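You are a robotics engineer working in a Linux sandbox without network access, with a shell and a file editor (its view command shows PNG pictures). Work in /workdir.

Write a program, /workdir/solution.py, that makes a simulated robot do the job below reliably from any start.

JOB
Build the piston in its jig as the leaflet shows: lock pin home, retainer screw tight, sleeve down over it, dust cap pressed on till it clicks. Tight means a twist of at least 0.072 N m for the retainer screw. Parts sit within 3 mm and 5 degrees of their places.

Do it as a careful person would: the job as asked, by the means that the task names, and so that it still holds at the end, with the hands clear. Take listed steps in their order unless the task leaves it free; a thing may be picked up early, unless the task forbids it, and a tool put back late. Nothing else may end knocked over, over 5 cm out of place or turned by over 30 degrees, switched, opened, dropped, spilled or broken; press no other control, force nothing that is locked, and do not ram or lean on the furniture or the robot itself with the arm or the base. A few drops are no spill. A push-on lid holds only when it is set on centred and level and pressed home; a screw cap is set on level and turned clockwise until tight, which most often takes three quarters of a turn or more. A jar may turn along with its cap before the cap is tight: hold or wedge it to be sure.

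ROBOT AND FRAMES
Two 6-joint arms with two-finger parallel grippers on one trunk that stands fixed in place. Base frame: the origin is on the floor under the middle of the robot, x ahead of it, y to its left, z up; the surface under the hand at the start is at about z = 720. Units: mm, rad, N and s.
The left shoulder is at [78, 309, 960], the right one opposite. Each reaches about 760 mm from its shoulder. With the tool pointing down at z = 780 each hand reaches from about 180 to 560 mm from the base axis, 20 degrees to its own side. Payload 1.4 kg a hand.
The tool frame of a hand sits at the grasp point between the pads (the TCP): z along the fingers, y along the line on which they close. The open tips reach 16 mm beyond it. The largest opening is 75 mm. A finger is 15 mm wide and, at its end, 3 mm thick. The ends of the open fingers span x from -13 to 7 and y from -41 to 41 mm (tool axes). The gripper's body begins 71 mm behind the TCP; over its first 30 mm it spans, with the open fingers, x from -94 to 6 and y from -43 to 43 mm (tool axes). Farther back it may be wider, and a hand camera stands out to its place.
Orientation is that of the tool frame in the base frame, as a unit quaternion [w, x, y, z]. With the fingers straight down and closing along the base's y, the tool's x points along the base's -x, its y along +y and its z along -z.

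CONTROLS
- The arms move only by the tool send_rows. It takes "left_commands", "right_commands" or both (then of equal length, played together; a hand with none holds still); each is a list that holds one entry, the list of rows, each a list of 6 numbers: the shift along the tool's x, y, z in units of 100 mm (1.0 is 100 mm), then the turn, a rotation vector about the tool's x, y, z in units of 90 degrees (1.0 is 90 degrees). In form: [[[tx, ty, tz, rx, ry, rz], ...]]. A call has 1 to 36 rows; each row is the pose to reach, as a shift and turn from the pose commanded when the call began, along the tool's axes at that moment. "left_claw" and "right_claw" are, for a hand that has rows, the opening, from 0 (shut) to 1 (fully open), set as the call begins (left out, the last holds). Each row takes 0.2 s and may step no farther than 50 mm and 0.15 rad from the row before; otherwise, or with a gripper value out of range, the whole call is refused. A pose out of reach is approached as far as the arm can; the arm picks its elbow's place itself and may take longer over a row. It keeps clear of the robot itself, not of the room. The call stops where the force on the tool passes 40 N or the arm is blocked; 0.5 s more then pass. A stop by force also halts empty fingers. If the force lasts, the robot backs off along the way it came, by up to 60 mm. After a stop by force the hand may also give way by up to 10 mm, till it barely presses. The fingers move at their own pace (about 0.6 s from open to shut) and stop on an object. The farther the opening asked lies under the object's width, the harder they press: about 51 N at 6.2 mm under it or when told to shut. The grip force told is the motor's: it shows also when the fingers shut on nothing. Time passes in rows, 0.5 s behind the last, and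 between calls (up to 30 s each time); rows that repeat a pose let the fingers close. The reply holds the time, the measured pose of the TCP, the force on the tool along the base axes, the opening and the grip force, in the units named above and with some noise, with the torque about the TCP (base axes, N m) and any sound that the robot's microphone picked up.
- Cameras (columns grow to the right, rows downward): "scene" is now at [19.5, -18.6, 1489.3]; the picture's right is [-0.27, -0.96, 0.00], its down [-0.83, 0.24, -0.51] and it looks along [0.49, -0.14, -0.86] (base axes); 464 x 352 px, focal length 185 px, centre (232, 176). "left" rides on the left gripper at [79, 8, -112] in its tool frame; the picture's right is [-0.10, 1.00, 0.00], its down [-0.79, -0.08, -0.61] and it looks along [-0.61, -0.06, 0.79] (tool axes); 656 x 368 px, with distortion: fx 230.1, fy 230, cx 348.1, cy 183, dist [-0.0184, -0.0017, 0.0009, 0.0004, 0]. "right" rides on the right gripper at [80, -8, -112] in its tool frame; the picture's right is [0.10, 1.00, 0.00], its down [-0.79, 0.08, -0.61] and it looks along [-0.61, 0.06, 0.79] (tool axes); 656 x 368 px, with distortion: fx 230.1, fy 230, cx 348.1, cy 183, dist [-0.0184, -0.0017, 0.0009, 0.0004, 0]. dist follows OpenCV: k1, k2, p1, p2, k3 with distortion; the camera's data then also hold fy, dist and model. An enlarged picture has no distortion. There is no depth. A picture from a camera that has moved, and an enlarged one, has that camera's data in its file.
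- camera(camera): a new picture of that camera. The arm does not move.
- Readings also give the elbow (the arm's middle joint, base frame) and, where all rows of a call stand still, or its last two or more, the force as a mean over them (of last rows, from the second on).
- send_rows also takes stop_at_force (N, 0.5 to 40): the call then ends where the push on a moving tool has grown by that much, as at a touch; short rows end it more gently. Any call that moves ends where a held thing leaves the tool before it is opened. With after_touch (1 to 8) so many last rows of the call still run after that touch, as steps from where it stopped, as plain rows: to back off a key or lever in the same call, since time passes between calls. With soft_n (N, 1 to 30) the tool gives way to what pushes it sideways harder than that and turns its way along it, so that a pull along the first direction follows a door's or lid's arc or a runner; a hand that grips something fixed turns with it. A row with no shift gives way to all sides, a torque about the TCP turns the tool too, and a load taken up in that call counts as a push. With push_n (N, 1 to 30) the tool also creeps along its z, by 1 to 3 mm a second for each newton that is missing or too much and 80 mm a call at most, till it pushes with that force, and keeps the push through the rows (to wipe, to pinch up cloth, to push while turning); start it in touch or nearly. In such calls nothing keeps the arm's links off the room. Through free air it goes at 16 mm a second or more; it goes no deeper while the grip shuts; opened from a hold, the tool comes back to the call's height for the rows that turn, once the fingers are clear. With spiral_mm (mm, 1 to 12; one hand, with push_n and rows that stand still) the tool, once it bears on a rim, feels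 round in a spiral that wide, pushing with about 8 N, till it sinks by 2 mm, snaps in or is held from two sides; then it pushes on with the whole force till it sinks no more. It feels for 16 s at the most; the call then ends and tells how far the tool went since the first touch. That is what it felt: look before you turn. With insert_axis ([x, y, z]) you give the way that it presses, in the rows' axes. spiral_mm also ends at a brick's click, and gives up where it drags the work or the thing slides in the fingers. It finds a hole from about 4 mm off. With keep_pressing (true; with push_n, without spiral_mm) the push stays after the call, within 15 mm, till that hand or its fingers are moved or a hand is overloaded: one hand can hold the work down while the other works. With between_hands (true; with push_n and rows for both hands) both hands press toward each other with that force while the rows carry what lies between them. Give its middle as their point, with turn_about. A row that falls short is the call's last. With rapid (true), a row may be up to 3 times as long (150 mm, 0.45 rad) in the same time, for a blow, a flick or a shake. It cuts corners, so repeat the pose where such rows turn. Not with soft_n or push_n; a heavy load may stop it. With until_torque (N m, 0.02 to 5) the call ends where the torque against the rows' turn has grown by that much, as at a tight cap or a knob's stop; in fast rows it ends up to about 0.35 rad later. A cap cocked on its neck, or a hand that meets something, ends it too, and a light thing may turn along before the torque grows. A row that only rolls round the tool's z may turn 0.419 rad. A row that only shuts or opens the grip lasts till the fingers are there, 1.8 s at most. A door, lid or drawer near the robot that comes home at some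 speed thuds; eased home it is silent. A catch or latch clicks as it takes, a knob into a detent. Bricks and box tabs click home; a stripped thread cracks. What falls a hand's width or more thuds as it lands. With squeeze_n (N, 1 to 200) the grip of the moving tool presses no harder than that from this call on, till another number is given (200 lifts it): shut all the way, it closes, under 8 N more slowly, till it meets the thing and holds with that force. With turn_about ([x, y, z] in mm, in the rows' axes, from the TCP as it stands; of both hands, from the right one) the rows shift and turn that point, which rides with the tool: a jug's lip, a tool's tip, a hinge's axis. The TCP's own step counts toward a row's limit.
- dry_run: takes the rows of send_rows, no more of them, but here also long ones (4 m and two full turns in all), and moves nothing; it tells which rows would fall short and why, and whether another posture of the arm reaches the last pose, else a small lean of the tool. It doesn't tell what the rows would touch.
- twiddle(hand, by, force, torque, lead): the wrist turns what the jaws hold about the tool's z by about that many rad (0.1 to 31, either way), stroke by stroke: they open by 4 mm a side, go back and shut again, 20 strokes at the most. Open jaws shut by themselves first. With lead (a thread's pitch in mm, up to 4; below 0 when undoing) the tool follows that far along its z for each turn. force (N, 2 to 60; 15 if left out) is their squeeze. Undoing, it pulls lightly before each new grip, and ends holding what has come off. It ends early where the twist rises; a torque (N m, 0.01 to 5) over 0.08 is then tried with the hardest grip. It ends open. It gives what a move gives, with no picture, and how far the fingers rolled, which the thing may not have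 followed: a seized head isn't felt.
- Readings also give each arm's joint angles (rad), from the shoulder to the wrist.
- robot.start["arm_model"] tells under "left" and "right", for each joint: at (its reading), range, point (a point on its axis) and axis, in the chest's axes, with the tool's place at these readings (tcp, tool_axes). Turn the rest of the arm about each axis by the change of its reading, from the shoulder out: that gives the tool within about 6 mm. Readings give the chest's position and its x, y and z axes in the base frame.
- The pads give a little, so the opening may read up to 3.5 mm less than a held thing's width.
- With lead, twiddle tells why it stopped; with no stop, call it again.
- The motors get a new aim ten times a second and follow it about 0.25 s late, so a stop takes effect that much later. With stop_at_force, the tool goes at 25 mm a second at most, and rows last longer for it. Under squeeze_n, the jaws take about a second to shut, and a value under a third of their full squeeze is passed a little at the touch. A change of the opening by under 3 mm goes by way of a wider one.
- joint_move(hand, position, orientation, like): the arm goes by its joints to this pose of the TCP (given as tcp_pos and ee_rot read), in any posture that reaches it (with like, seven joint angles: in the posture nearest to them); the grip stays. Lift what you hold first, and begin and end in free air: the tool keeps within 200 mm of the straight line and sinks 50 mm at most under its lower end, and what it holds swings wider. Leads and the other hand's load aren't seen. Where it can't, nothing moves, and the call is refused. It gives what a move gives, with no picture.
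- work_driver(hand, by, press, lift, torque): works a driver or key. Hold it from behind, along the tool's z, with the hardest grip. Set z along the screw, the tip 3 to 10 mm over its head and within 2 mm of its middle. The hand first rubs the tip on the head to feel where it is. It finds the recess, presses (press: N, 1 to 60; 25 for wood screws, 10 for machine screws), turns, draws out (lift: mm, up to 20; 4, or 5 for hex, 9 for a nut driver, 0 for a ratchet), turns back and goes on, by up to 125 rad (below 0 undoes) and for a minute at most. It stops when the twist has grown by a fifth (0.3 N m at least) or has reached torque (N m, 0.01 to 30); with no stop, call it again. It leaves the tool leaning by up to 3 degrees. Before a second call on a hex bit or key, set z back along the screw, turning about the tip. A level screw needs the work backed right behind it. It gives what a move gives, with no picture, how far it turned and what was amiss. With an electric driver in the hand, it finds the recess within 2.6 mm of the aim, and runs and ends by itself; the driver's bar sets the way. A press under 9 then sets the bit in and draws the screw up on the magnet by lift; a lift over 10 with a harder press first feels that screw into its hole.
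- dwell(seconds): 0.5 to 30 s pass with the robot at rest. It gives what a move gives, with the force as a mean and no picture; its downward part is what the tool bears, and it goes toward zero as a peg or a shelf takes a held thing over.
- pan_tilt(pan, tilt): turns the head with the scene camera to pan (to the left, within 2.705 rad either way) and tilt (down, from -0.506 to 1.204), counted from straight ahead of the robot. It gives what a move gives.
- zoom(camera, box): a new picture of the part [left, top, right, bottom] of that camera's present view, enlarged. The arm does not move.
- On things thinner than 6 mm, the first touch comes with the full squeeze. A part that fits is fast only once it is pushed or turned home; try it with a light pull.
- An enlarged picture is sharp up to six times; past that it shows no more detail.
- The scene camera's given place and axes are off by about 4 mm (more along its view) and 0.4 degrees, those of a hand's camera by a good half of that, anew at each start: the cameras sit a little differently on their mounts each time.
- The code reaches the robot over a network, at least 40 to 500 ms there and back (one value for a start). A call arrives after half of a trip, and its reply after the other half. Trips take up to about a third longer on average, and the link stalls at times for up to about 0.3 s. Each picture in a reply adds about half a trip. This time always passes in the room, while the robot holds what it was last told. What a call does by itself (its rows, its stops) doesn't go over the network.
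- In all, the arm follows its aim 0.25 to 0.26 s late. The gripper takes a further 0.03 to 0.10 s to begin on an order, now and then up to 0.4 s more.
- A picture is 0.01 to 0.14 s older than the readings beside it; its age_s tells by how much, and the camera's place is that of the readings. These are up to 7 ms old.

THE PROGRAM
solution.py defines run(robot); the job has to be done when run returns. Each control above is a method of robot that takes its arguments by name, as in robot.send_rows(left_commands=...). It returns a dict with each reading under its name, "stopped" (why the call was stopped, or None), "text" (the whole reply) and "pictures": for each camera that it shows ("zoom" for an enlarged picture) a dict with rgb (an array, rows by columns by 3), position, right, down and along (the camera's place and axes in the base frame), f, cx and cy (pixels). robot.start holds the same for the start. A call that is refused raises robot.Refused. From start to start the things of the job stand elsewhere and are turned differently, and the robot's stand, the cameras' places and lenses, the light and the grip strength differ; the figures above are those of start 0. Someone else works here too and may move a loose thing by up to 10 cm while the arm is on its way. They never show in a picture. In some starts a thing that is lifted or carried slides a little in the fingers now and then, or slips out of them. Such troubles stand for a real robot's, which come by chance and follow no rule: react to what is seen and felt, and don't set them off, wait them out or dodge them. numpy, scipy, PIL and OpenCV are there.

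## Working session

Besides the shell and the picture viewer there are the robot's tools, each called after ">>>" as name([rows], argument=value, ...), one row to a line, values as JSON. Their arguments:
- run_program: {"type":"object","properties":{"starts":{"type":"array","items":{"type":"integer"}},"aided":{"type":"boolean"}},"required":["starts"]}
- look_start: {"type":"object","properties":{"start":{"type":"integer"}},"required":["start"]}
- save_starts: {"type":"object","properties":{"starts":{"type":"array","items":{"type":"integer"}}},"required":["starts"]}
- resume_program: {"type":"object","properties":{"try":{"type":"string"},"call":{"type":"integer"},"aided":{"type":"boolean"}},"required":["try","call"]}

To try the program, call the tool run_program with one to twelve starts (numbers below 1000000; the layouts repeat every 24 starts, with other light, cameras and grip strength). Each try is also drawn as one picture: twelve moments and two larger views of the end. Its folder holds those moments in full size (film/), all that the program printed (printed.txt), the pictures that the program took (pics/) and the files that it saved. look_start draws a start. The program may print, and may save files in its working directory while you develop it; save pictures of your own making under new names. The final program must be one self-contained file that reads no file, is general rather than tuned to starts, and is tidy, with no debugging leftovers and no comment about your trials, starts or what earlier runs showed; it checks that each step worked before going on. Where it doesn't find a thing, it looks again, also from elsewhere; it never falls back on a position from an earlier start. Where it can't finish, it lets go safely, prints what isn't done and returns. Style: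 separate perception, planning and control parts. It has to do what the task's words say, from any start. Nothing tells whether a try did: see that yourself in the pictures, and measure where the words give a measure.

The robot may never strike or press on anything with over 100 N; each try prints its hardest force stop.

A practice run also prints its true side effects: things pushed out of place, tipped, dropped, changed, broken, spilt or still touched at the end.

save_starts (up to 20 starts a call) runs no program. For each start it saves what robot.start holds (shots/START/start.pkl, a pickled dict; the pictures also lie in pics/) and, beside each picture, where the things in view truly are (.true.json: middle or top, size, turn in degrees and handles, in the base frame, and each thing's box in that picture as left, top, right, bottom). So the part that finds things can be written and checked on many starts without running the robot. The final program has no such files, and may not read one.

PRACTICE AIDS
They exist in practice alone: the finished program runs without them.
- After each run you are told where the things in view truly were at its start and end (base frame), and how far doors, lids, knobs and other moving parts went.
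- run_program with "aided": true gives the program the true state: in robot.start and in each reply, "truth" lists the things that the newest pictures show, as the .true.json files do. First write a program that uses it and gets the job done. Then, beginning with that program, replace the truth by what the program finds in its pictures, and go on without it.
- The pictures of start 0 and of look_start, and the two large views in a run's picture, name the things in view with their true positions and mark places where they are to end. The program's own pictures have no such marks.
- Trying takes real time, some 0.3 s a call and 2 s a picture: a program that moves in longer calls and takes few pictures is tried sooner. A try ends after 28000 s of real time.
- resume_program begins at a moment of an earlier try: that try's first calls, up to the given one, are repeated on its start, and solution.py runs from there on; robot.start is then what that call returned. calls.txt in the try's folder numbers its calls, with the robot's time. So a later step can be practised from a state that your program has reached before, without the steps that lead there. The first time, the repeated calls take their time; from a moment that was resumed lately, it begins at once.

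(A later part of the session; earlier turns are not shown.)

```bash
cd /workdir; cat src/60_cell.py src/62_fitting.py src/70_job.py
```

```text
class Cell:
    """The robot at its bench: what it knows, and the moves that all steps share."""

    def __init__(self, robot):
        self.bench = Bench()
        self.arms = [Arm(robot, side) for side in ("left", "right")]
        self.arms[0].other, self.arms[1].other = self.arms[::-1]
        self.eyes = Eyes(robot, self.bench, self.arms)
        self.planner = Planner(self.bench, self.arms)
        self.grasps = GraspPlanner(self.planner)

    def parking(self, arm):
        return arm.kinematics.solve(shift([250, np.copysign(450, arm.kinematics.base[1]), 990]) @ DOWN)

    def go(self, arm, q, speed=220.0):
        if norm((q - arm.posture) * LEVERS) > 3:
            arm.follow(self.planner.route(arm, q), speed)

    def park(self, arm):
        if norm((self.parking(arm) - arm.posture) * LEVERS) > 40:
            self.go(arm, self.parking(arm), 260)

    def park_both(self):
        for arm in sorted(self.arms, key=lambda arm: -arm.tool[2, 3]):
            self.park(arm)

    def look_round(self):
        """Takes the hands out of the head's view and brings the places of the loose things up to date; gives the view."""
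        self.park_both()
        return self.eyes.survey_again()

    def watch(self, arm, target, but):
        """Brings a hand to where it sees the target; gives a list with that hand, or an empty one."""
        for _ in range(2):
            q = self.planner.lookout(arm, target, but)
            with contextlib.suppress(NoWay):
                if q is not None:
                    self.go(arm, q)
                    return [arm]
        return []

    def wake(self):
        """Finds the things, and learns where the hands truly are."""
        for arm in self.arms:
            arm.jump(self.parking(arm))
            arm.open_wide()
            self.eyes.fit_mount(arm)
        for pan in (0.0, -0.15, 0.15):
            self.eyes.face_bench(pan)
            self.eyes.survey()
            if all(name in self.bench.poses for name in ("jig", "driver")):
                break
        if "jig" not in self.bench.poses:
            raise Trouble("the jig is not to be found")
        jig = self.bench.poses["jig"]
        self.bench.poses["jig"] = shift([*jig[:2, 3], TABLE]) @ spin(Z, bearing(jig[:3, 0]))
        for arm in self.arms:
            self.calibrate(arm)
            self.park(arm)
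        for name in [name for name in PARTS if name not in self.bench.poses]:
            with contextlib.suppress(Trouble):
                self.search(name)

    def calibrate(self, arm, count=8):
        """Shows the jig to a hand's camera from postures that differ as much as they can."""
        target = place(self.bench.poses["jig"], 45 * Z)
        sights = arm.model.sights
        for _ in range(3 * count):
            if len(sights) >= count:
                return
            first = len(sights) < 2
            q, eyes = self.planner.viewpoints(arm, target, (250, 330) if first else (190, 280), 58 if first else 40, but=["jig"])
            way = unit(eyes - target)
            q = q[(way[:, 2] > 0.35) & (way[:, 2] < 0.9) & (way[:, 0] < 0.3)]
            apart = norm((q[:, None] - ([s[0] for s in sights] or [arm.posture])) * [1.5, 1, 1, 1, 1, 0.6], axis=2).min(1)
            order = np.argsort(-apart if sights else apart)
            with contextlib.suppress(Trouble):
                if len(order):
                    arm.follow(self.planner.route(arm, q[self.planner.random.choice(order[:4])], 55 if first else 30), 260)
                    self.eyes.sight_jig(arm, (45, 28, 20, 14)[min(len(sights), 3)])
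        raise Trouble(f"the {arm.side} camera does not make out the jig")

    def overlook(self, target, distances, slope, but=()):
        """Brings a hand over a spot on the table; gives that hand, if one can get there."""
        arm, q = self.planner.overlook(target, distances, slope, but)
        with contextlib.suppress(NoWay):
            if arm:
                self.park(arm.other)
                arm.open_wide()
                self.go(arm, q)
                return arm
        return None

    def search(self, name):
        """Looks for a loose part with the head's camera, then with the hands', first where the head cannot see."""
        bench, eyes = self.bench, self.eyes
        view = self.look_round()
        (eyes.mark_unchanged if name in eyes.first_poses else eyes.mark_known)(view, name)
        if self.follow_up(name, eyes.likely_poses(view, name)[:4]):
            return
        x, y = grid(*(np.arange(low, high, 20.0) for low, high in AREA.T))
        spots = np.c_[x, y, np.full(len(x), TABLE + 8)]
        near = norm(spots[:, None] - spots[::3], axis=2) < 90
        free = np.min([prism.distance(spots + 5 * Z) for prism in bench.prisms()], 0) > 0
        chance = np.where(view.screened(spots), 10.0, 1.0) * free
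        chance *= 1 + 19 * (norm(spots - eyes.last_seen.get(name, 0), axis=1) < 160)
        for _ in range(9):
            around = near[:, (chance @ near).argmax()]
            target = np.average(spots[around], 0, chance[around] + 1e-9)
            chance[around] *= 0.5
            arm = self.overlook(target, (220, 330), 90 * DEG)
            if arm:
                view = eyes.look(arm, target, 130)
                in_sight = view.inside(view.project(spots), 30) & ~view.screened(spots)
                chance[in_sight & (norm(spots - target, axis=1) < 150)] *= 0.05
                eyes.mark_known(view, name)
                if self.follow_up(name, eyes.likely_poses(view, name)[:1]):
                    return
        raise Trouble(f"the {name} is not to be found")

    def follow_up(self, name, poses):
        """Takes a close look at each place where a part may lie; gives whether it was found."""
        for T in poses:
            self.bench.poses[name] = T
            arm = self.overlook(self.bench.middle(name), (170, 240), 62 * DEG, [name])
            if arm and self.eyes.examine(arm, name, fallen=True):
                return True
            self.eyes.forget(name, refuted=True)
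        return False
class Insertion:
    """Sets the part that a hand holds into its seat, up to where the fingers have to let go."""

    GAP = 5.5

    def __init__(self, cell, move):
        self.cell, self.arm, self.part = cell, move.arm, move.part
        self.turn = inv(cell.bench.seat(move.part)) @ move.goal
        self.way = move.goal[:3, :3] @ move.part.inward
        self.observers = []

    def tool_at(self, distance):
        return self.part.before(self.cell.bench.seat(self.part) @ self.turn, distance) @ inv(self.arm.grip)

    @property
    def tip(self):
        return place(self.arm.grip, self.part.tip)

    @property
    def short(self):
        return self.part.let_go_at(self.arm.grip)

    @property
    def left(self):
        """How far the part still has to go."""
        return self.arm.behind(self.tool_at(0), self.tip, self.way)

    @property
    def aside(self):
        """How far its tip is beside the seat's axis."""
        return norm(np.cross(place(self.tool_at(0), self.tip) - place(self.arm.tool, self.tip), self.way))

    def has_entered(self):
        entry = self.part.entry
        return self.left < max(entry - min(2, entry / 4), min(self.short + 1.2, entry - 0.3)) and self.aside < 3 + entry / 20

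    def measure(self):
        cell, arm = self.cell, self.arm
        cell.eyes.measure(arm, self.observers, self.part)
        if cell.planner.clearance(arm, arm.reach_for(self.tool_at(self.short)), extra=NO_BALLS, alone=True)[0] < -1.5:
            raise Trouble(f"the {self.part.name} has turned too far in the fingers")
        if self.short > self.part.entry - 0.7 and not self.has_entered():
            raise Trouble(f"the {self.part.name} sits too deep in the fingers")

    def carry_out(self):
        """Gives the hands that then see the part."""
        cell, arm, part = self.cell, self.arm, self.part
        if not self.has_entered():
            cell.go(arm, arm.reach_for(self.tool_at(part.entry + 14)), 150)
        for attempt in range(7):
            if attempt % 2 == 0:
                arm.reserved = [arm.reach_for(self.tool_at(part.short))]
                self.observers = cell.watch(arm.other, place(self.tool_at(part.entry + 3), self.tip), [part.on])
                arm.reserved = []
            if not self.has_entered():
                self.enter()
            if self.work_in():
                return [arm, *self.observers]
            self.withdraw()
        raise Trouble(f"the {part.name} does not go in")

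    def work_in(self):
        """Feeds the part on as long as it is seen to be on its way in; gives whether the fingers may let go."""
        arm, part = self.arm, self.part
        hopeful = self.has_entered()
        for _ in range(3):
            before = self.left
            if hopeful:
                arm.feed(self.tool_at(self.short), self.tip, self.way, part.force)
            stuck = hopeful and self.left > max(before - 0.5, self.short + 1)
            arm.relax()
            self.measure()
            if self.left < self.short + part.slack and (self.has_entered() or self.aside < part.tolerance[0]):
                return True
            hopeful = self.has_entered() or self.left < part.entry + 1.5 and self.aside < 2.5 * part.tolerance[0]
            if stuck or not hopeful:
                break
        return False

    def enter(self):
        arm, part = self.arm, self.part
        for content in (1, 1.4, 1.8, 2.2):
            self.measure()
            touching = self.tool_at(max(part.entry - 0.7, self.short))
            if not arm.line_up(touching, self.tip, self.way, self.GAP, part.tolerance, content):
                break
        for beyond in (1.0, 3.0):
            if not self.has_entered():
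                arm.advance(self.tool_at(max(part.entry - 4, self.short)), self.tip, self.way, beyond)

    def withdraw(self):
        arm, part = self.arm, self.part
        if self.left < part.entry - 4:
            arm.feed(self.tool_at(part.entry - 4), self.tip, -self.way, part.force, enough=3.0)
        arm.relax()
        arm.line(self.tool_at(part.entry + self.GAP + 4), 30, False)


def push_home(cell, part, limit, beyond):
    """Pushes a part into its seat with shut fingers, with up to that force or till it clicks; gives the hand."""
    now = cell.bench.poses[part.name]
    seat = now @ shift(part.inward * cell.bench.misfit(part)[0])
    move = cell.grasps.choose_push(part, seat)
    arm, way, tips = move.arm, seat[:3, :3] @ part.inward, place(inv(move.grasp), part.shown)
    cell.park(arm.other)
    arm.set_jaws(0, squeeze_n=25)
    cell.go(arm, arm.reach_for(part.before(now, 12) @ move.grasp), 150)
    cell.eyes.set_true(arm)
    arm.line_up(now @ move.grasp, tips, way, 8, (1.2, 2 * DEG))
    arm.feed(part.before(seat, -beyond) @ move.grasp, tips, way, limit, 6.0, until_click=True)
    arm.relax()
    arm.draw_back(part.before(seat, 25) @ move.grasp)
    return arm


class Tightening:
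    """Turns the screw home with the fingertips, stroke by stroke; they slide on its head before harm is done."""

    SQUEEZE, OPENING = 46, 21.0
    FREE_TWIST, TIGHT_TWIST = 0.06, 0.06

    def __init__(self, cell):
        self.cell = cell
        self.seat = shift(cell.bench.seat(PARTS["screw"])[:3, 3])
        self.axis = cell.bench.poses["jig"][:3, 3]
        self.arm, long = cell.grasps.choose_stroke(self.seat, cell.arms, 14)
        short = cell.grasps.choose_stroke(self.seat, [self.arm], 6)[1]
        self.long, self.short = inv(self.seat) @ long, inv(self.seat) @ short
        self.drift = np.zeros(3)

    def carry_out(self):
        """Gives the hand, once three of the last four strokes have met the twist of a tight screw."""
        cell, arm = self.cell, self.arm
        cell.park(arm.other)
        arm.set_jaws(self.OPENING)
        cell.go(arm, arm.reach_for(shift(25 * Z) @ self.seat @ self.long[0]), 150)
        stroke, free, tight, missed = self.long, [self.FREE_TWIST] * 2, [], 0
        arm.line(shift(7 * Z) @ self.seat @ stroke[0], 40)
        for _ in range(60):
            self.seat = cell.eyes.gauge_stack([arm])
            met = self.turn(stroke)
            missed = missed + 1 if met is None else 0
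            if met is not None:
                tight.append(met > np.median(free) + self.TIGHT_TWIST)
                free += [met] * (not tight[-1])
            if missed == 3 or sum(tight[-4:]) >= 3:
                break
            stroke = self.short if missed or any(tight[-2:]) else self.long
            self.hover_to(self.seat @ stroke[0])
        arm.draw_back(shift(30 * Z) @ arm.tool)
        if sum(tight[-4:]) < 3:
            raise Trouble("the screw does not come tight")
        return arm

    def hover_to(self, T):
        """Takes the open fingers round the screw's head to just over a pose."""
        now, axis = self.arm.tool, self.seat[:3, 3]
        poses = between(now, T, 12)
        tips = place(inv(T), axis)
        poses[:, :3, 3] = axis + 5 * Z - poses[:, :3, :3] @ tips
        self.arm.follow(self.arm.reach_for(poses), 280)

    def turn(self, stroke):
        """One stroke, which ends on the jig's axis. Gives the twist at its end, or None if the fingers lost the head."""
        arm, poses, level = self.arm, self.seat @ stroke, np.array([1, 1, 0])
        tips = place(inv(poses[0]), self.seat[:3, 3])
        arm.line_up(poses[0], tips, -Z, 4, (1.2, 3 * DEG))
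        for beyond in (0.8, 1.5):
            if arm.behind(poses[0], tips, -Z) > 1.2:
                arm.advance(poses[0], tips, -Z, beyond)
        share = np.arange(len(poses))[:, None] / (len(self.long) - 1)
        way = (self.axis - self.seat[:3, 3]) * level - self.drift
        met = None
        with contextlib.suppress(Stopped):
            arm.set_jaws(0, squeeze_n=self.SQUEEZE)
            if 6.2 < arm.width < 9.8:
                ways = arm.follow(arm.reach_for(shift(share * way) @ poses), 220, False, press=-2 * Z)
                self.drift += 0.4 * (place(arm.tool, tips) - self.axis) * level * (stroke is self.long)
                met = -arm.twist_felt(tips, ways) if arm.width > 5.5 else None
        arm.set_jaws(self.OPENING)
        return met
# ======================================================================================================
# The job
# ======================================================================================================

class Job:
    """Mounts the parts one after the other, and looks after each try whether it worked."""

    TRIES = 8

    def __init__(self, robot):
        self.cell = Cell(robot)
        self.bench, self.eyes = self.cell.bench, self.cell.eyes
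        self.handling = Handling(self.cell)
        self.troubles = (Trouble, robot.Refused)
        self.screw_is_tight = False
        self.finishes = {"pin": self.push_pin, "screw": self.tighten_screw, "cap": self.press_cap}

    def mount(self, part):
        upset = False
        for arm in self.cell.arms:
            arm.clicked = False
        for _ in range(self.TRIES):
            try:
                if upset:
                    self.recover(part)
                upset = False
                if self.work_on(part):
                    self.bench.mount(part)
                    return
            except self.troubles as trouble:
                print(f"{part.name}: {trouble}")
                self.cell.grasps.failures += [(arm, arm.posture) for arm in self.cell.arms]
                upset = True
        raise Trouble(f"the {part.name} is not home after {self.TRIES} tries")

    def work_on(self, part):
        """Does what is still to be done for a part; gives whether it is then home."""
        finish = self.finishes.get(part.name)
        if not (self.bench.has_entered(part) if finish else self.bench.is_home(part)):
            move = self.handling.fetch(part)
            arms = Insertion(self.cell, move).carry_out()
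            self.handling.let_go(move.arm, move.hold.width + 10)
            self.eyes.inspect(arms, part)
        if finish and not (self.bench.has_entered(part) and finish(part)):
            return False
        return self.bench.is_home(part)

    def recover(self, part):
        """Frees the hands, and looks at the seat if the part may be there; elsewhere it has to be looked for."""
        fell, seat = self.handling.free_hands(), self.bench.seat(part)
        if fell is not None and norm(np.cross(fell - seat[:3, 3], seat[:3, 2])) < 25:
            self.bench.poses[part.name] = seat
        if self.bench.misfit(part)[1] < 25 and self.bench.misfit(part)[0] < part.entry + 20:
            self.look_at(part, [])
        else:
            self.eyes.forget(part.name)

    def look_at(self, part, arms):
        """Measures a part at its seat with the given hands, where they are, and with the others from the side."""
        target = place(self.bench.poses[part.name], part.shown / 2)
        for arm in [arm for arm in self.cell.arms if arm not in arms]:
            arms = arms + self.cell.watch(arm, target, [part.name, part.on])
        self.eyes.inspect(arms, part)

    def push_pin(self, part):
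        if not self.bench.is_home(part):
            self.look_at(part, [push_home(self.cell, part, 5, 2.5)])
        return True

    def tighten_screw(self, part):
        if not self.screw_is_tight:
            arm = Tightening(self.cell).carry_out()
            self.screw_is_tight = True
            self.look_at(part, [arm])
        return True

    def press_cap(self, part):
        if not any(arm.clicked for arm in self.cell.arms):
            self.look_at(part, [push_home(self.cell, part, 22, 8)])
        return any(arm.clicked for arm in self.cell.arms)

    def withdraw(self):
        """Leaves the bench with empty hands."""
        for step in (self.handling.free_hands, self.handling.free_hands, self.cell.park_both):
            try:
                step()
            except self.troubles as trouble:
                print(f"While drawing the hands back: {trouble}")


def run(robot):
    job = Job(robot)
    try:
        job.cell.wake()
        for part in PARTS.values():
            job.mount(part)
    except job.troubles as trouble:
        print(f"Giving up: {trouble}")
    job.withdraw()
    missing = [name for name in PARTS if name not in job.bench.mounted]
    print(f"Not done: {', '.join(missing)}" if missing else "The piston is built.")
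```

```bash
cd /workdir; cat src/21_things.py src/23_parts.py
```

```text
TABLE = 720.0
PEDESTALS = {"seal": -25.0, "retainer": 55.0}


def jig_shape():
    """From the foot of the post; the pin's hole faces -x and the slot runs along y."""
    s = Shape(3.0)
    s.block([-62.5, -65.5, 0], [50.6, 65.5, 10.1], "orange", 6, (0.3, 0, 1))
    s.block([-30.84, -34.96, 10.1], [30.84, 34.96, 57.7], "blue")
    for x in (-59.8, -48):
        s.line([x, -33, 10.1], [x, 33, 10.1])
    for y in (-33, 33):
        s.line([-59.8, y, 10.1], [-48, y, 10.1])
    for radius in (9.17, 5.36):
        s.circle(radius, -30.84, 1.5, shift(33.5 * Z) @ ALONG_X)
    s.drum(23.75, 57.7, 80, rims=(0, 0))
    for middle, z in itertools.product((0, np.pi), (57.7, 80)):
        s.circle(23.75, z, arc=(middle - 1.15, middle + 1.15))
    for x in (-7.74, 7.74):
        s.line([x, -19, 80], [x, 19, 80])
    return s


def rod_shape(disc=23.55, thick=7.0, boss=8.4, top=11.9, drop=46.4, eye=19.6, half=6.1, race=13.2, hub=8.2,
              bore=6.0, wide=9.9, narrow=5.7, bend=8.0, web=4.1, tap=2.9):
    """From the underside of the disc, z toward the boss, x along the eye's bore."""
    s = Shape()
    s.drum(disc, 0, thick, "metal", bore=8)
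    s.drum(boss, thick, top, rims=(0.5, 1))
    s.circle(tap, top)
    E = shift(-drop * Z) @ ALONG_X
    s.drum(eye, -half, half, "metal", T=E, bore=6)
    for x in (-half, half):
        for radius, weight in ((race, 1), (hub, 1), (bore, 0.5)):
            s.circle(radius, x, weight, E)
    side = [(wide, 0), (wide, -bend), (narrow, 18.5 - drop)]
    for x, y in itertools.product((-web, web), (-1, 1)):
        for (y0, z0), (y1, z1) in zip(side, side[1:]):
            s.line([x, y * y0, z0], [x, y * y1, z1])
    s.hulls.append(Hull([[x, y * w, z] for x in (-web, web) for y in (-1, 1) for w, z in side]))
    s.prisms.append(Prism(shift(-14 * Z), [web, wide, 14]))
    return s


def pin_shape(shaft=5.15, length=57.0, point=4.15, knob=11.25, back=23.3, chamfer=1.5, face=10.0):
    """From the knob's shoulder, z toward the point."""
    s = Shape(1.6)
    s.drum(shaft, 0, length - 1.2, "metal", rims=(0.5, 0))
    s.circle(point, length)
    s.drum(knob, chamfer - back, -chamfer, "red", rims=(0.6, 0.6))
    s.circle(face, -back)
    s.circle(face, 0)
    return s


def seal_shape(outer=24.3, inner=22.65, height=6.9, hole=10.4, floor=2.25, foot=24.1, bevel=0.75):
    s = Shape()
    s.drum(outer, bevel, height, "brown", rims=(0, 1), opaque=False)
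    for radius, z in ((foot, bevel), (hole, bevel), (hole, floor), (inner, height - 0.1)):
        s.circle(radius, z)
    s.hulls.append(Hull(np.vstack([ring(foot, bevel, 24), ring(foot, floor, 24)])))
    s.tubes.append(Tube((outer + inner) / 2, bevel + 0.4, height - 0.5))
    s.paint("brown", np.vstack([ring(r, z, 16) for r in (13, 19) for z in (bevel, floor)]))
    s.skin = np.vstack([s.skin, ring(foot - bevel, 0, 12)])
    return s


def retainer_shape(radius=22.1, low=0.65, high=7.25, top=7.8, groove=12.95, hole=3.75, recess=11.4):
    s = Shape()
    s.drum(radius, low, high, "grey", bore=5)
    s.circle(groove, top, 0.7)
    s.circle(hole, top, 2)
    s.circle(recess, -0.3, 1.5)
    return s


def screw_shape(shank=2.42, length=11.4, head=4.4, rim=3.0, crown=3.64, top=3.95, recess=2.8, pitch=0.8):
    """From the underside of the head, z toward the recess."""
    s = Shape(0.7)
    s.drum(shank, -length, 0, "metal", rims=(1, 0))
    s.drum(head, 0, rim, "metal")
    s.circle(crown, top, 0.5)
    s.circle(recess, top, 0.5)
    s.thread = shank - 0.1, np.arange(1 - length, -pitch, pitch / 6)
    return s


def sleeve_shape(body=27.8, flange=29.6, height=52.2, under=48.7, mouth=27.1, bore=25.0):
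    s = Shape(2.5)
    s.drum(body, 0, under, "dark", rims=(1, 0), bore=25)
    s.drum(flange, under, height, rims=(0.5, 1))
    s.circle(mouth, height)
    s.circle(bore, 0)
    return s


def cap_shape(brim=29.9, under=4.8, upper=6.4, knob=10.9, shoulder=17.2, crown=9.35, top=19.0, plug=24.5, face=23.45):
    s = Shape()
    s.drum(plug, 0.9, under, rims=(0.6, 0))
    s.circle(face, -0.4, 0.6)
    s.paint("red", ring(15, 0, 12))
    s.skin = np.vstack([s.skin, ring(face, 0, 12)])
    s.drum(brim, under, upper, "red", bore=10)
    s.drum(knob, upper, shoulder, "red", rims=(0.5, 0.7))
    s.circle(crown, top, 0.5)
    return s


def board_shape(long=95.0, wide=45.0, thick=12.0):
    s = Shape(5.0)
    s.block([-long, -wide, 0], [long, wide, thick], "white", 6, (0.3, 0, 1))
    s.prisms += [Prism(shift([x, 0, 16]), [17, 17, 5], 17) for x in PEDESTALS.values()]
    return s


def stand_shape(deep=35.0, wide=52.5, height=70.0):
    """The block that holds the driver."""
    s = Shape(4.0)
    s.block([-deep, -wide, 0], [deep, wide, height], "dark", weights=(1, 0.6, 1))
    return s


def fork_shape(half=36.0, thick=5.5, post=17.2, height=75.0):
    s = Shape(4.0)
    s.block([-half, -half, 0], [half, half, thick], "dark", 2, (1, 0, 0.6))
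    s.drum(post, thick, height, "dark", rims=(0.3, 0.6))
    return s


def rest_shape(long=41.0, wide=22.0, thick=3.0):
    s = Shape(4.0)
    s.block([-long, -wide, 0], [long, wide, thick], "dark", 2, (1, 0, 0.6))
    s.prisms.append(Prism(shift(8 * Z), [long - 5, 14, 8]))
    return s


def driver_shape(deep=21.0, wide=21.0, low=99.5, top=208.0, fillet=7.3, panel=12.6, panel_low=114.3, panel_top=177.6,
                 nose=14.1, chin=82.1, neck=74.0, collar=6.8, bit=3.2, taper=6.0, berth=8.0):
    """From the point of the bit, z up the body; the way bar runs along x. The hands give it a berth."""
    s = Shape(2.5)
    inner = np.array(list(itertools.product((fillet - deep, deep - fillet), (fillet - wide, wide - fillet),
                                            (low + fillet, top - fillet))))
    ball = unit(list(itertools.product((0, 0.45, 1), repeat=3))[1:]) * fillet
    s.hulls.append(Hull(np.vstack([c + ball * np.sign(c - inner.mean(0)) for c in inner]), 0.1))
    for a, b in itertools.combinations(inner, 2):
        if np.count_nonzero(a - b) == 1:
            s.walls.append((fillet, spaced(0, norm(b - a), s.gap), frame(turn_between(Z, unit(b - a)), a)))
    s.prisms += [Prism(shift((low + top) / 2 * Z), np.add([deep, wide, (top - low) / 2], berth), fillet + berth),
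                 Prism(shift(90 * Z), np.add([27, 4, 5], berth), berth)]
    s.paint("yellow", [[x * deep, y, z] for x in (-1, 1) for y in (-12, 0, 12) for z in spaced(low, top, 15)])
    s.paint("yellow", [[x, y * wide, z] for x in (-15, 15) for y in (-1, 1) for z in spaced(low, top, 15)])
    s.skin = np.array([[x * deep, y * wide, z] for x in (-1, 1) for y in (-1, 1) for z in np.linspace(low, top, 6)])
    for y in (-wide, wide):
        corners = [[-panel, y, panel_low], [panel, y, panel_low], [panel, y, panel_top], [-panel, y, panel_top]]
        for a, b in zip(corners, np.roll(corners, 1, 0)):
            s.line(a, b, 1.5)
    s.drum(nose, chin, low, rims=(0.3, 0))
    s.hulls.append(Hull(np.vstack([ring(nose, chin, 16), ring(collar, neck, 16)])))
    s.circle(collar, neck, 0.5)
    s.drum(bit, taper, neck, rims=(0, 0))
    s.skin = np.vstack([s.skin, [0, 0, 0]])
    return s


@functools.lru_cache(None)
def hand_shape(opening):
    """The fingers and the gripper's body in the tool's frame; the fingers' straight side faces the hand's camera."""
    s = Shape(1.5)
    front, back, tip, knee = 6.6, -5.8, 16.0, -10.7
    for side in (-1, 1):
        def at(x, out, z):
            return [x, side * (opening / 2 + out), z]

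        s.line(at(front, 0.3, tip), at(front, 2.3, tip), 3)
        s.line(at(front - 1.5, 0, tip), at(back + 1, 0, tip), 2)
        s.line(at(back - 2, 0, tip - 2), at(-45, 1, -33))
        s.line(at(front, 2.8, tip - 1), at(front, 7.5, knee))
        s.line(at(front, 7.5, knee), at(front, 19.9, -40))
        end = ((front, tip, 2.6), (back, tip, 2.6), (-28, knee, 3), (front, knee, 7.5))
        root = ((front, knee, 7.5), (-28, knee, 3), (-80, -62, 12), (front, -40, 19.9), (front, -71, 27))
        s.hulls.append(Hull([at(x, out, z) for x, z, wide in end for out in (0, wide)]))
        s.hulls.append(Hull([at(x, out, z) for x, z, wide in root for out in (1, wide)]))
    s.hulls.append(Hull(list(itertools.product((-94, 6), (-43, 43), (-71, -101)))))
    s.skin = s.edge_rows[:, :3]
    return s
PLATES = 11.5


class Kind:
    """What is known beforehand of a thing: its shape, its telling colour and the ways it can lie.

    It is laid out in one of its rests, and a fall may leave it in one of its upsets. A flat thing that has come to lie
    upside down tips upright when it is let go in the pose toppling.
    """

    def __init__(self, shape, colour, rests=(HERE,), upsets=(), turns=1, least=0.3, flat=False):
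        self.shape, self.colour, self.rests, self.upsets, self.turns, self.least = shape, colour, rests, upsets, turns, least
        self.middle = (shape.skin.min(0) + shape.skin.max(0)) / 2
        self.radius = norm(shape.skin - self.middle, axis=1).max()
        on_table = [rest for rest in [*rests, *upsets] if self.lowest(rest) < 2]
        self.stable = on_table[:2 + len(upsets)]
        self.fallen = [*rests, *upsets, *(shift(PLATES * Z) @ rest for rest in on_table)]
        self.toppling = [shift(51.5 * Z) @ spin(Y, 74 * DEG) @ shift(-self.middle)] * flat

    def lowest(self, T):
        return place(T, self.shape.skin)[..., 2].min(-1)

    def lying(self, rest, spot, headings):
        """Poses of the thing in that rest, with its middle over the spot."""
        middle = place(rest, self.middle) * [1, 1, 0]
        return shift([spot[0], spot[1], TABLE]) @ spin(Z, np.asarray(headings, float)) @ shift(-middle) @ rest

    def headings(self, rest):
        """The headings that have to be tried to find it in that rest; turns is its symmetry, 0 for a round thing."""
        if abs(rest[2, 2]) < 0.99:
            return np.arange(48) * np.pi / 24
        return np.arange(-180, 180, 8 * self.turns) * DEG / self.turns if self.turns else np.zeros(1)


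def on_side(height, rise, roll=0.0):
    return shift(height * Z) @ spin(Y, (90 - rise) * DEG) @ spin(Z, roll * DEG)


def upside_down(height):
    return shift(height * Z) @ DOWN


KINDS = {
    "jig": Kind(jig_shape(), "orange", least=0.4),
    "stand": Kind(stand_shape(), "dark", turns=2),
    "driver": Kind(driver_shape(), "yellow", [shift(18 * Z)], turns=2, least=0.2),
    "board": Kind(board_shape(), "white", turns=2),
    "fork": Kind(fork_shape(), "dark", turns=4),
    "rest": Kind(rest_shape(), "dark", turns=2),
    "cap": Kind(cap_shape(), "red", upsets=[upside_down(19)], turns=0, flat=True),
    "sleeve": Kind(sleeve_shape(), "dark", upsets=[on_side(27.8, 2.1), upside_down(52.2)], turns=0, least=0.22),
    "seal": Kind(seal_shape(), "brown", [shift(22 * Z), HERE], [upside_down(6.9)], turns=0, flat=True),
    "retainer": Kind(retainer_shape(), "grey", [shift(21 * Z), HERE], [upside_down(7.8)], turns=0, flat=True),
    "pin": Kind(pin_shape(), "red", [on_side(11.2, -6)], turns=0, least=0.2),
    "rod": Kind(rod_shape(), "metal", [on_side(23.5, 4.5, 90), on_side(22.8, 15), on_side(23.2, 9, 45),
                                       on_side(23.2, 9, -45)], turns=2, least=0.2),
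    "screw": Kind(screw_shape(), "metal", [shift(11.7 * Z)], [on_side(4.35, 10)], turns=0, least=0.15),
}


CORNERS = np.array([[-5.8, 0, 16], [6.6, 0, 16]])


def by_corner(low, tilts=range(-20, 51, 5), depth=6.2):
    """Grasps from above on an upright round thing, with the fingers' lowest corner at the height low."""
    tilts = np.array(tilts) * DEG
    aside = np.maximum(0.5, depth * (1 - abs(tilts) / (45 * DEG))) * np.where(tilts < 0, 1, -1)
    corner = CORNERS[(tilts >= 0).astype(int)]
    return shift(np.outer(aside, X) + low * Z) @ leaning(0, tilts) @ shift(-corner)


def when_upset(name, height, low, headings=(0,), depth=6.2):
    """Grasps from above on a round thing that lies upset, over a height of its own axis and turned from that axis."""
    upset = KINDS[name].upsets[0]
    grasps = np.vstack([spin(Z, heading * DEG) @ by_corner(low, range(-35, 51, 5), depth) for heading in headings])
    return inv(upset) @ shift(place(upset, height * Z) * [1, 1, 0]) @ grasps


def by_pad(height, pad, tilts):
    """Grasps that put a point of the pads on the thing's axis at that height."""
    return shift(height * Z) @ leaning(0, np.array(tilts) * DEG) @ shift(-np.array(pad, float))


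def by_ends(height, away):
    """Grasps with the jaws along the thing's axis and the fingertips so far away from it."""
    return shift(height * Z) @ spin(X, np.array([-90, 90]) * DEG) @ shift([-0.4, 0, -16 - away])


def by_tips(height, facing):
    """Poses of shut fingers whose foremost corner bears on the middle of a thing's end."""
    tilt, roll = grid(np.arange(0, 61, 10) * DEG, np.arange(0, 360, 30) * DEG)
    turned = spin(Y, tilt) @ spin(Z, roll)
    corners = np.array(list(itertools.product((-5.3, 6.1), (-2, 2), [16])))
    weights = np.exp(2 * place(turned, corners)[..., 2])
    return shift(height * Z) @ facing @ turned @ shift(-weights @ corners / weights.sum(1, keepdims=True))


class Hold:
    """One way to hold a part: the tool's poses in the part's frame, turned about its axis; alike ones share a key.

    Across a slim place the jaws may come askew, since they turn the part straight as they shut. Where the fingers
    stand out beyond the part, they have to let go of it early. They may end leeway off their pose, and by so much
    more as grounded says where they reach down to what the part lies on.
    """

    def __init__(self, width, grasps, turns=range(0, 360, 10), round_part=True, seats=True, leeway=3.0, early=0.0,
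                 grounded=0.0):
        self.width, self.seats, self.leeway, self.early, self.grounded = width, seats, leeway, early, grounded
        self.slim = width < 15 and not seats
        index, turns = grid(np.arange(len(grasps)), np.array(turns))
        self.grasps = spin(Z, turns * DEG) @ grasps[index]
        self.alike = index * 360 + (0 if round_part else turns % 180)

    def least_alike(self, cost):
        """For each grasp, the least cost among the grasps that differ from it only by the part's symmetry."""
        least = np.empty_like(cost)
        for key in np.unique(self.alike):
            least[..., self.alike == key] = cost[..., self.alike == key].min(-1, keepdims=True)
        return least


class Part:
    """How a thing is held, and how it goes into its seat on the thing named on.

    tip is the point that goes in first, entry how far before the seat that happens, short how far before the seat
    the fingers let go, tolerance how exactly the tip has to be aimed (mm, degrees), and force how hard it may be pushed.
    ledge is the height over the seat of what lies under the fingertips, back the place of the end that is pushed,
    and home how near to its seat the part has to come.
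    """

    def __init__(self, name, holds, on, seat, tip, entry, short=0.0, tolerance=(0.55, 1.4), force=4.0, squeeze=200,
                 ledge=-99.0, back=None, home=1.2):
        self.name, self.holds, self.on, self.seat = name, holds, on, seat
        self.tip, self.entry, self.short, self.tolerance = tip * Z, entry, short, np.multiply(tolerance, [1, DEG])
        self.force, self.squeeze, self.ledge, self.home = force, squeeze, ledge, home
        self.slack = 2.2 + entry / 40
        self.inward = Z if tip > 0 else -Z
        self.shown = (back or 0.0) * Z
        self.push = back and Hold(0.0, by_tips(back, HERE if tip > 0 else DOWN), range(0, 360, 20))

    def before(self, seat, distance):
        return seat @ shift(-distance * self.inward)

    def let_go_at(self, grip):
        """How far before the seat the fingers have to let go, with the part held like that."""
        return max(self.short, self.ledge + 0.5 - place(inv(grip), CORNERS)[:, 2].min())


ALL_ROUND = range(-180, 180, 10)
SIDEWAYS = [*range(-140, -44, 10), *range(49, 141, 7)]
ROD_HOLDS = [Hold(47.1, by_pad(3.5, (1, 0, 9), [*range(-130, -39, 10), *range(0, 137, 8)]), round_part=False),
             Hold(12.2, by_pad(-46.4, (0, 0, 4), ALL_ROUND), (90, 270), False, False),
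             Hold(39.2, by_pad(-46.4, (0.5, 0, 11), ALL_ROUND), (0, 180), False, False),
             Hold(7.1, by_ends(3.55, 12), round_part=False, seats=False)]
PIN_HOLDS = [Hold(22.5, by_pad(-13.5, (0.5, 0, 10.5), SIDEWAYS)), Hold(23.3, by_ends(-11.65, 5.8), seats=False),
             Hold(10.3, by_pad(16, (0.5, 0, 11.5), SIDEWAYS), seats=False)]
SEAL_HOLDS = [Hold(48.6, by_corner(1.0), leeway=1.7), Hold(48.6, when_upset("seal", 0, 1.5), seats=False, leeway=1.7)]
RETAINER_HOLDS = [Hold(44.2, by_corner(3.9), leeway=1.3), Hold(44.2, when_upset("retainer", 0, 1.5), seats=False, leeway=1.7)]
SCREW_HOLDS = [Hold(8.8, by_corner(-4.5), leeway=1.8, early=1.5),
               Hold(8.8, when_upset("screw", 1.8, 1.0, (0, 180), 8.3), leeway=1.4, early=3.0, grounded=3.0),
               Hold(4.9, when_upset("screw", -6.8, 0.7, (0, 180)), seats=False, leeway=1.4, grounded=3.0),
               Hold(15.3, when_upset("screw", -3.7, 0.7, (90, 270)), seats=False, leeway=1.4, grounded=3.0)]
SLEEVE_HOLDS = [Hold(59.2, by_corner(38.0)), Hold(56.6, when_upset("sleeve", 27, 18.0, (0, 180)), seats=False)]
CAP_HOLDS = [Hold(21.8, by_corner(9.0), leeway=2.0), Hold(59.8, when_upset("cap", 0, 7.0), seats=False)]
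TURNING = by_corner(0.0, range(5, 56, 5), 5.0)
PARTS = {part.name: part for part in (
    Part("rod", ROD_HOLDS, "jig", shift(80 * Z), -66.0, 66.0, short=8.0, tolerance=(0.8, 0.9), force=8, ledge=2.0),
    Part("pin", PIN_HOLDS, "jig", shift([-30.84, 0, 33.5]) @ ALONG_X, 57.0, 57.0, short=22.0, tolerance=(0.65, 1.4),
         force=6, back=-23.3),
    Part("seal", SEAL_HOLDS, "rod", shift(7.0 * Z), 0.0, 4.9, squeeze=25),
    Part("retainer", RETAINER_HOLDS, "seal", shift(2.35 * Z), 0.0, 4.55, squeeze=25, ledge=4.55),
    Part("screw", SCREW_HOLDS, "retainer", shift(7.8 * Z), -11.4, 11.4, short=6.0, tolerance=(0.7, 2.0), squeeze=25,
         ledge=0.0),
    Part("sleeve", SLEEVE_HOLDS, "seal", shift(-29.3 * Z), 0.0, 36.4, tolerance=(0.55, 1.0), force=20),
    Part("cap", CAP_HOLDS, "sleeve", shift(47.4 * Z), 0.0, 4.8, short=1.0,
         tolerance=(0.65, 1.5), back=19.0, home=2.5),
)}


class Bench:
    """Where the things are believed to be."""

    def __init__(self):
        self.poses = {}
        self.mounted = ["jig"]
        self.shapes = {name: kind.shape for name, kind in KINDS.items()}

    def add(self, name, shape, T):
        self.shapes[name], self.poses[name] = shape, T

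    def middle(self, name):
        return place(self.poses[name], KINDS[name].middle)

    def seat(self, part):
        return (self.poses[part.on] if part.on in self.mounted else self.seat(PARTS[part.on])) @ part.seat

    def misfit(self, part):
        """How far a part lies before its seat, how far beside the seat's axis, and how much it leans."""
        if part.name not in self.poses:
            return np.full(3, np.inf)
        T = inv(self.seat(part)) @ self.poses[part.name]
        return np.array([-T[:3, 3] @ part.inward, norm(T[:2, 3]), angle_between(T[:3, 2], Z)])

    def has_entered(self, part):
        return (self.misfit(part) < [part.entry - 1, 4.5, 8 * DEG]).all()

    def is_home(self, part):
        return (abs(self.misfit(part)) < [part.home, 4.0, 4 * DEG]).all()

    def mount(self, part):
        """Notes that a part sits level in its seat."""
        seat = self.seat(part)
        T = inv(seat) @ self.poses[part.name]
        self.poses[part.name] = seat @ shift(T[:3, 3] * [1, 1, 0]) @ spin(Z, bearing(T[:3, 0]))
        self.mounted.append(part.name)

    def shift_stack(self, way):
        for name, T in self.poses.items():
            if name in PARTS and norm((T - self.poses["jig"])[:2, 3]) < 12:
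                self.poses[name] = shift(way) @ T

    def things(self, but=()):
        return [(self.shapes[name], T) for name, T in self.poses.items() if name not in but]

    def prisms(self, but=()):
        return [prism.moved(T) for shape, T in self.things(but) for prism in shape.prisms]

    def gaps(self, name, T):
        """How far a thing at T is from the table, and how far from the nearest other thing."""
        points = place(T, np.vstack([self.shapes[name].skin, self.shapes[name].spots]))
        return points[:, 2].min() - TABLE, min(prism.distance(points).min() for prism in self.prisms([name]))

    def pedestals(self, name):
        """Where a part's pedestal may be, with the board either way round."""
        if name not in PEDESTALS or "board" not in self.poses:
            return []
        return place(self.poses["board"], np.outer([PEDESTALS[name], -PEDESTALS[name]], X) + 22 * Z)

    def turn_board(self):
        """The board looks alike from both ends; what stands on its pedestals tells them apart."""
        for name, x in PEDESTALS.items():
            if name in self.poses and "board" in self.poses:
                if norm(place(inv(self.poses["board"]), self.poses[name][:3, 3]) - [-x, 0, 22]) < 8:
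                    self.poses["board"] = self.poses["board"] @ spin(Z, np.pi)
```

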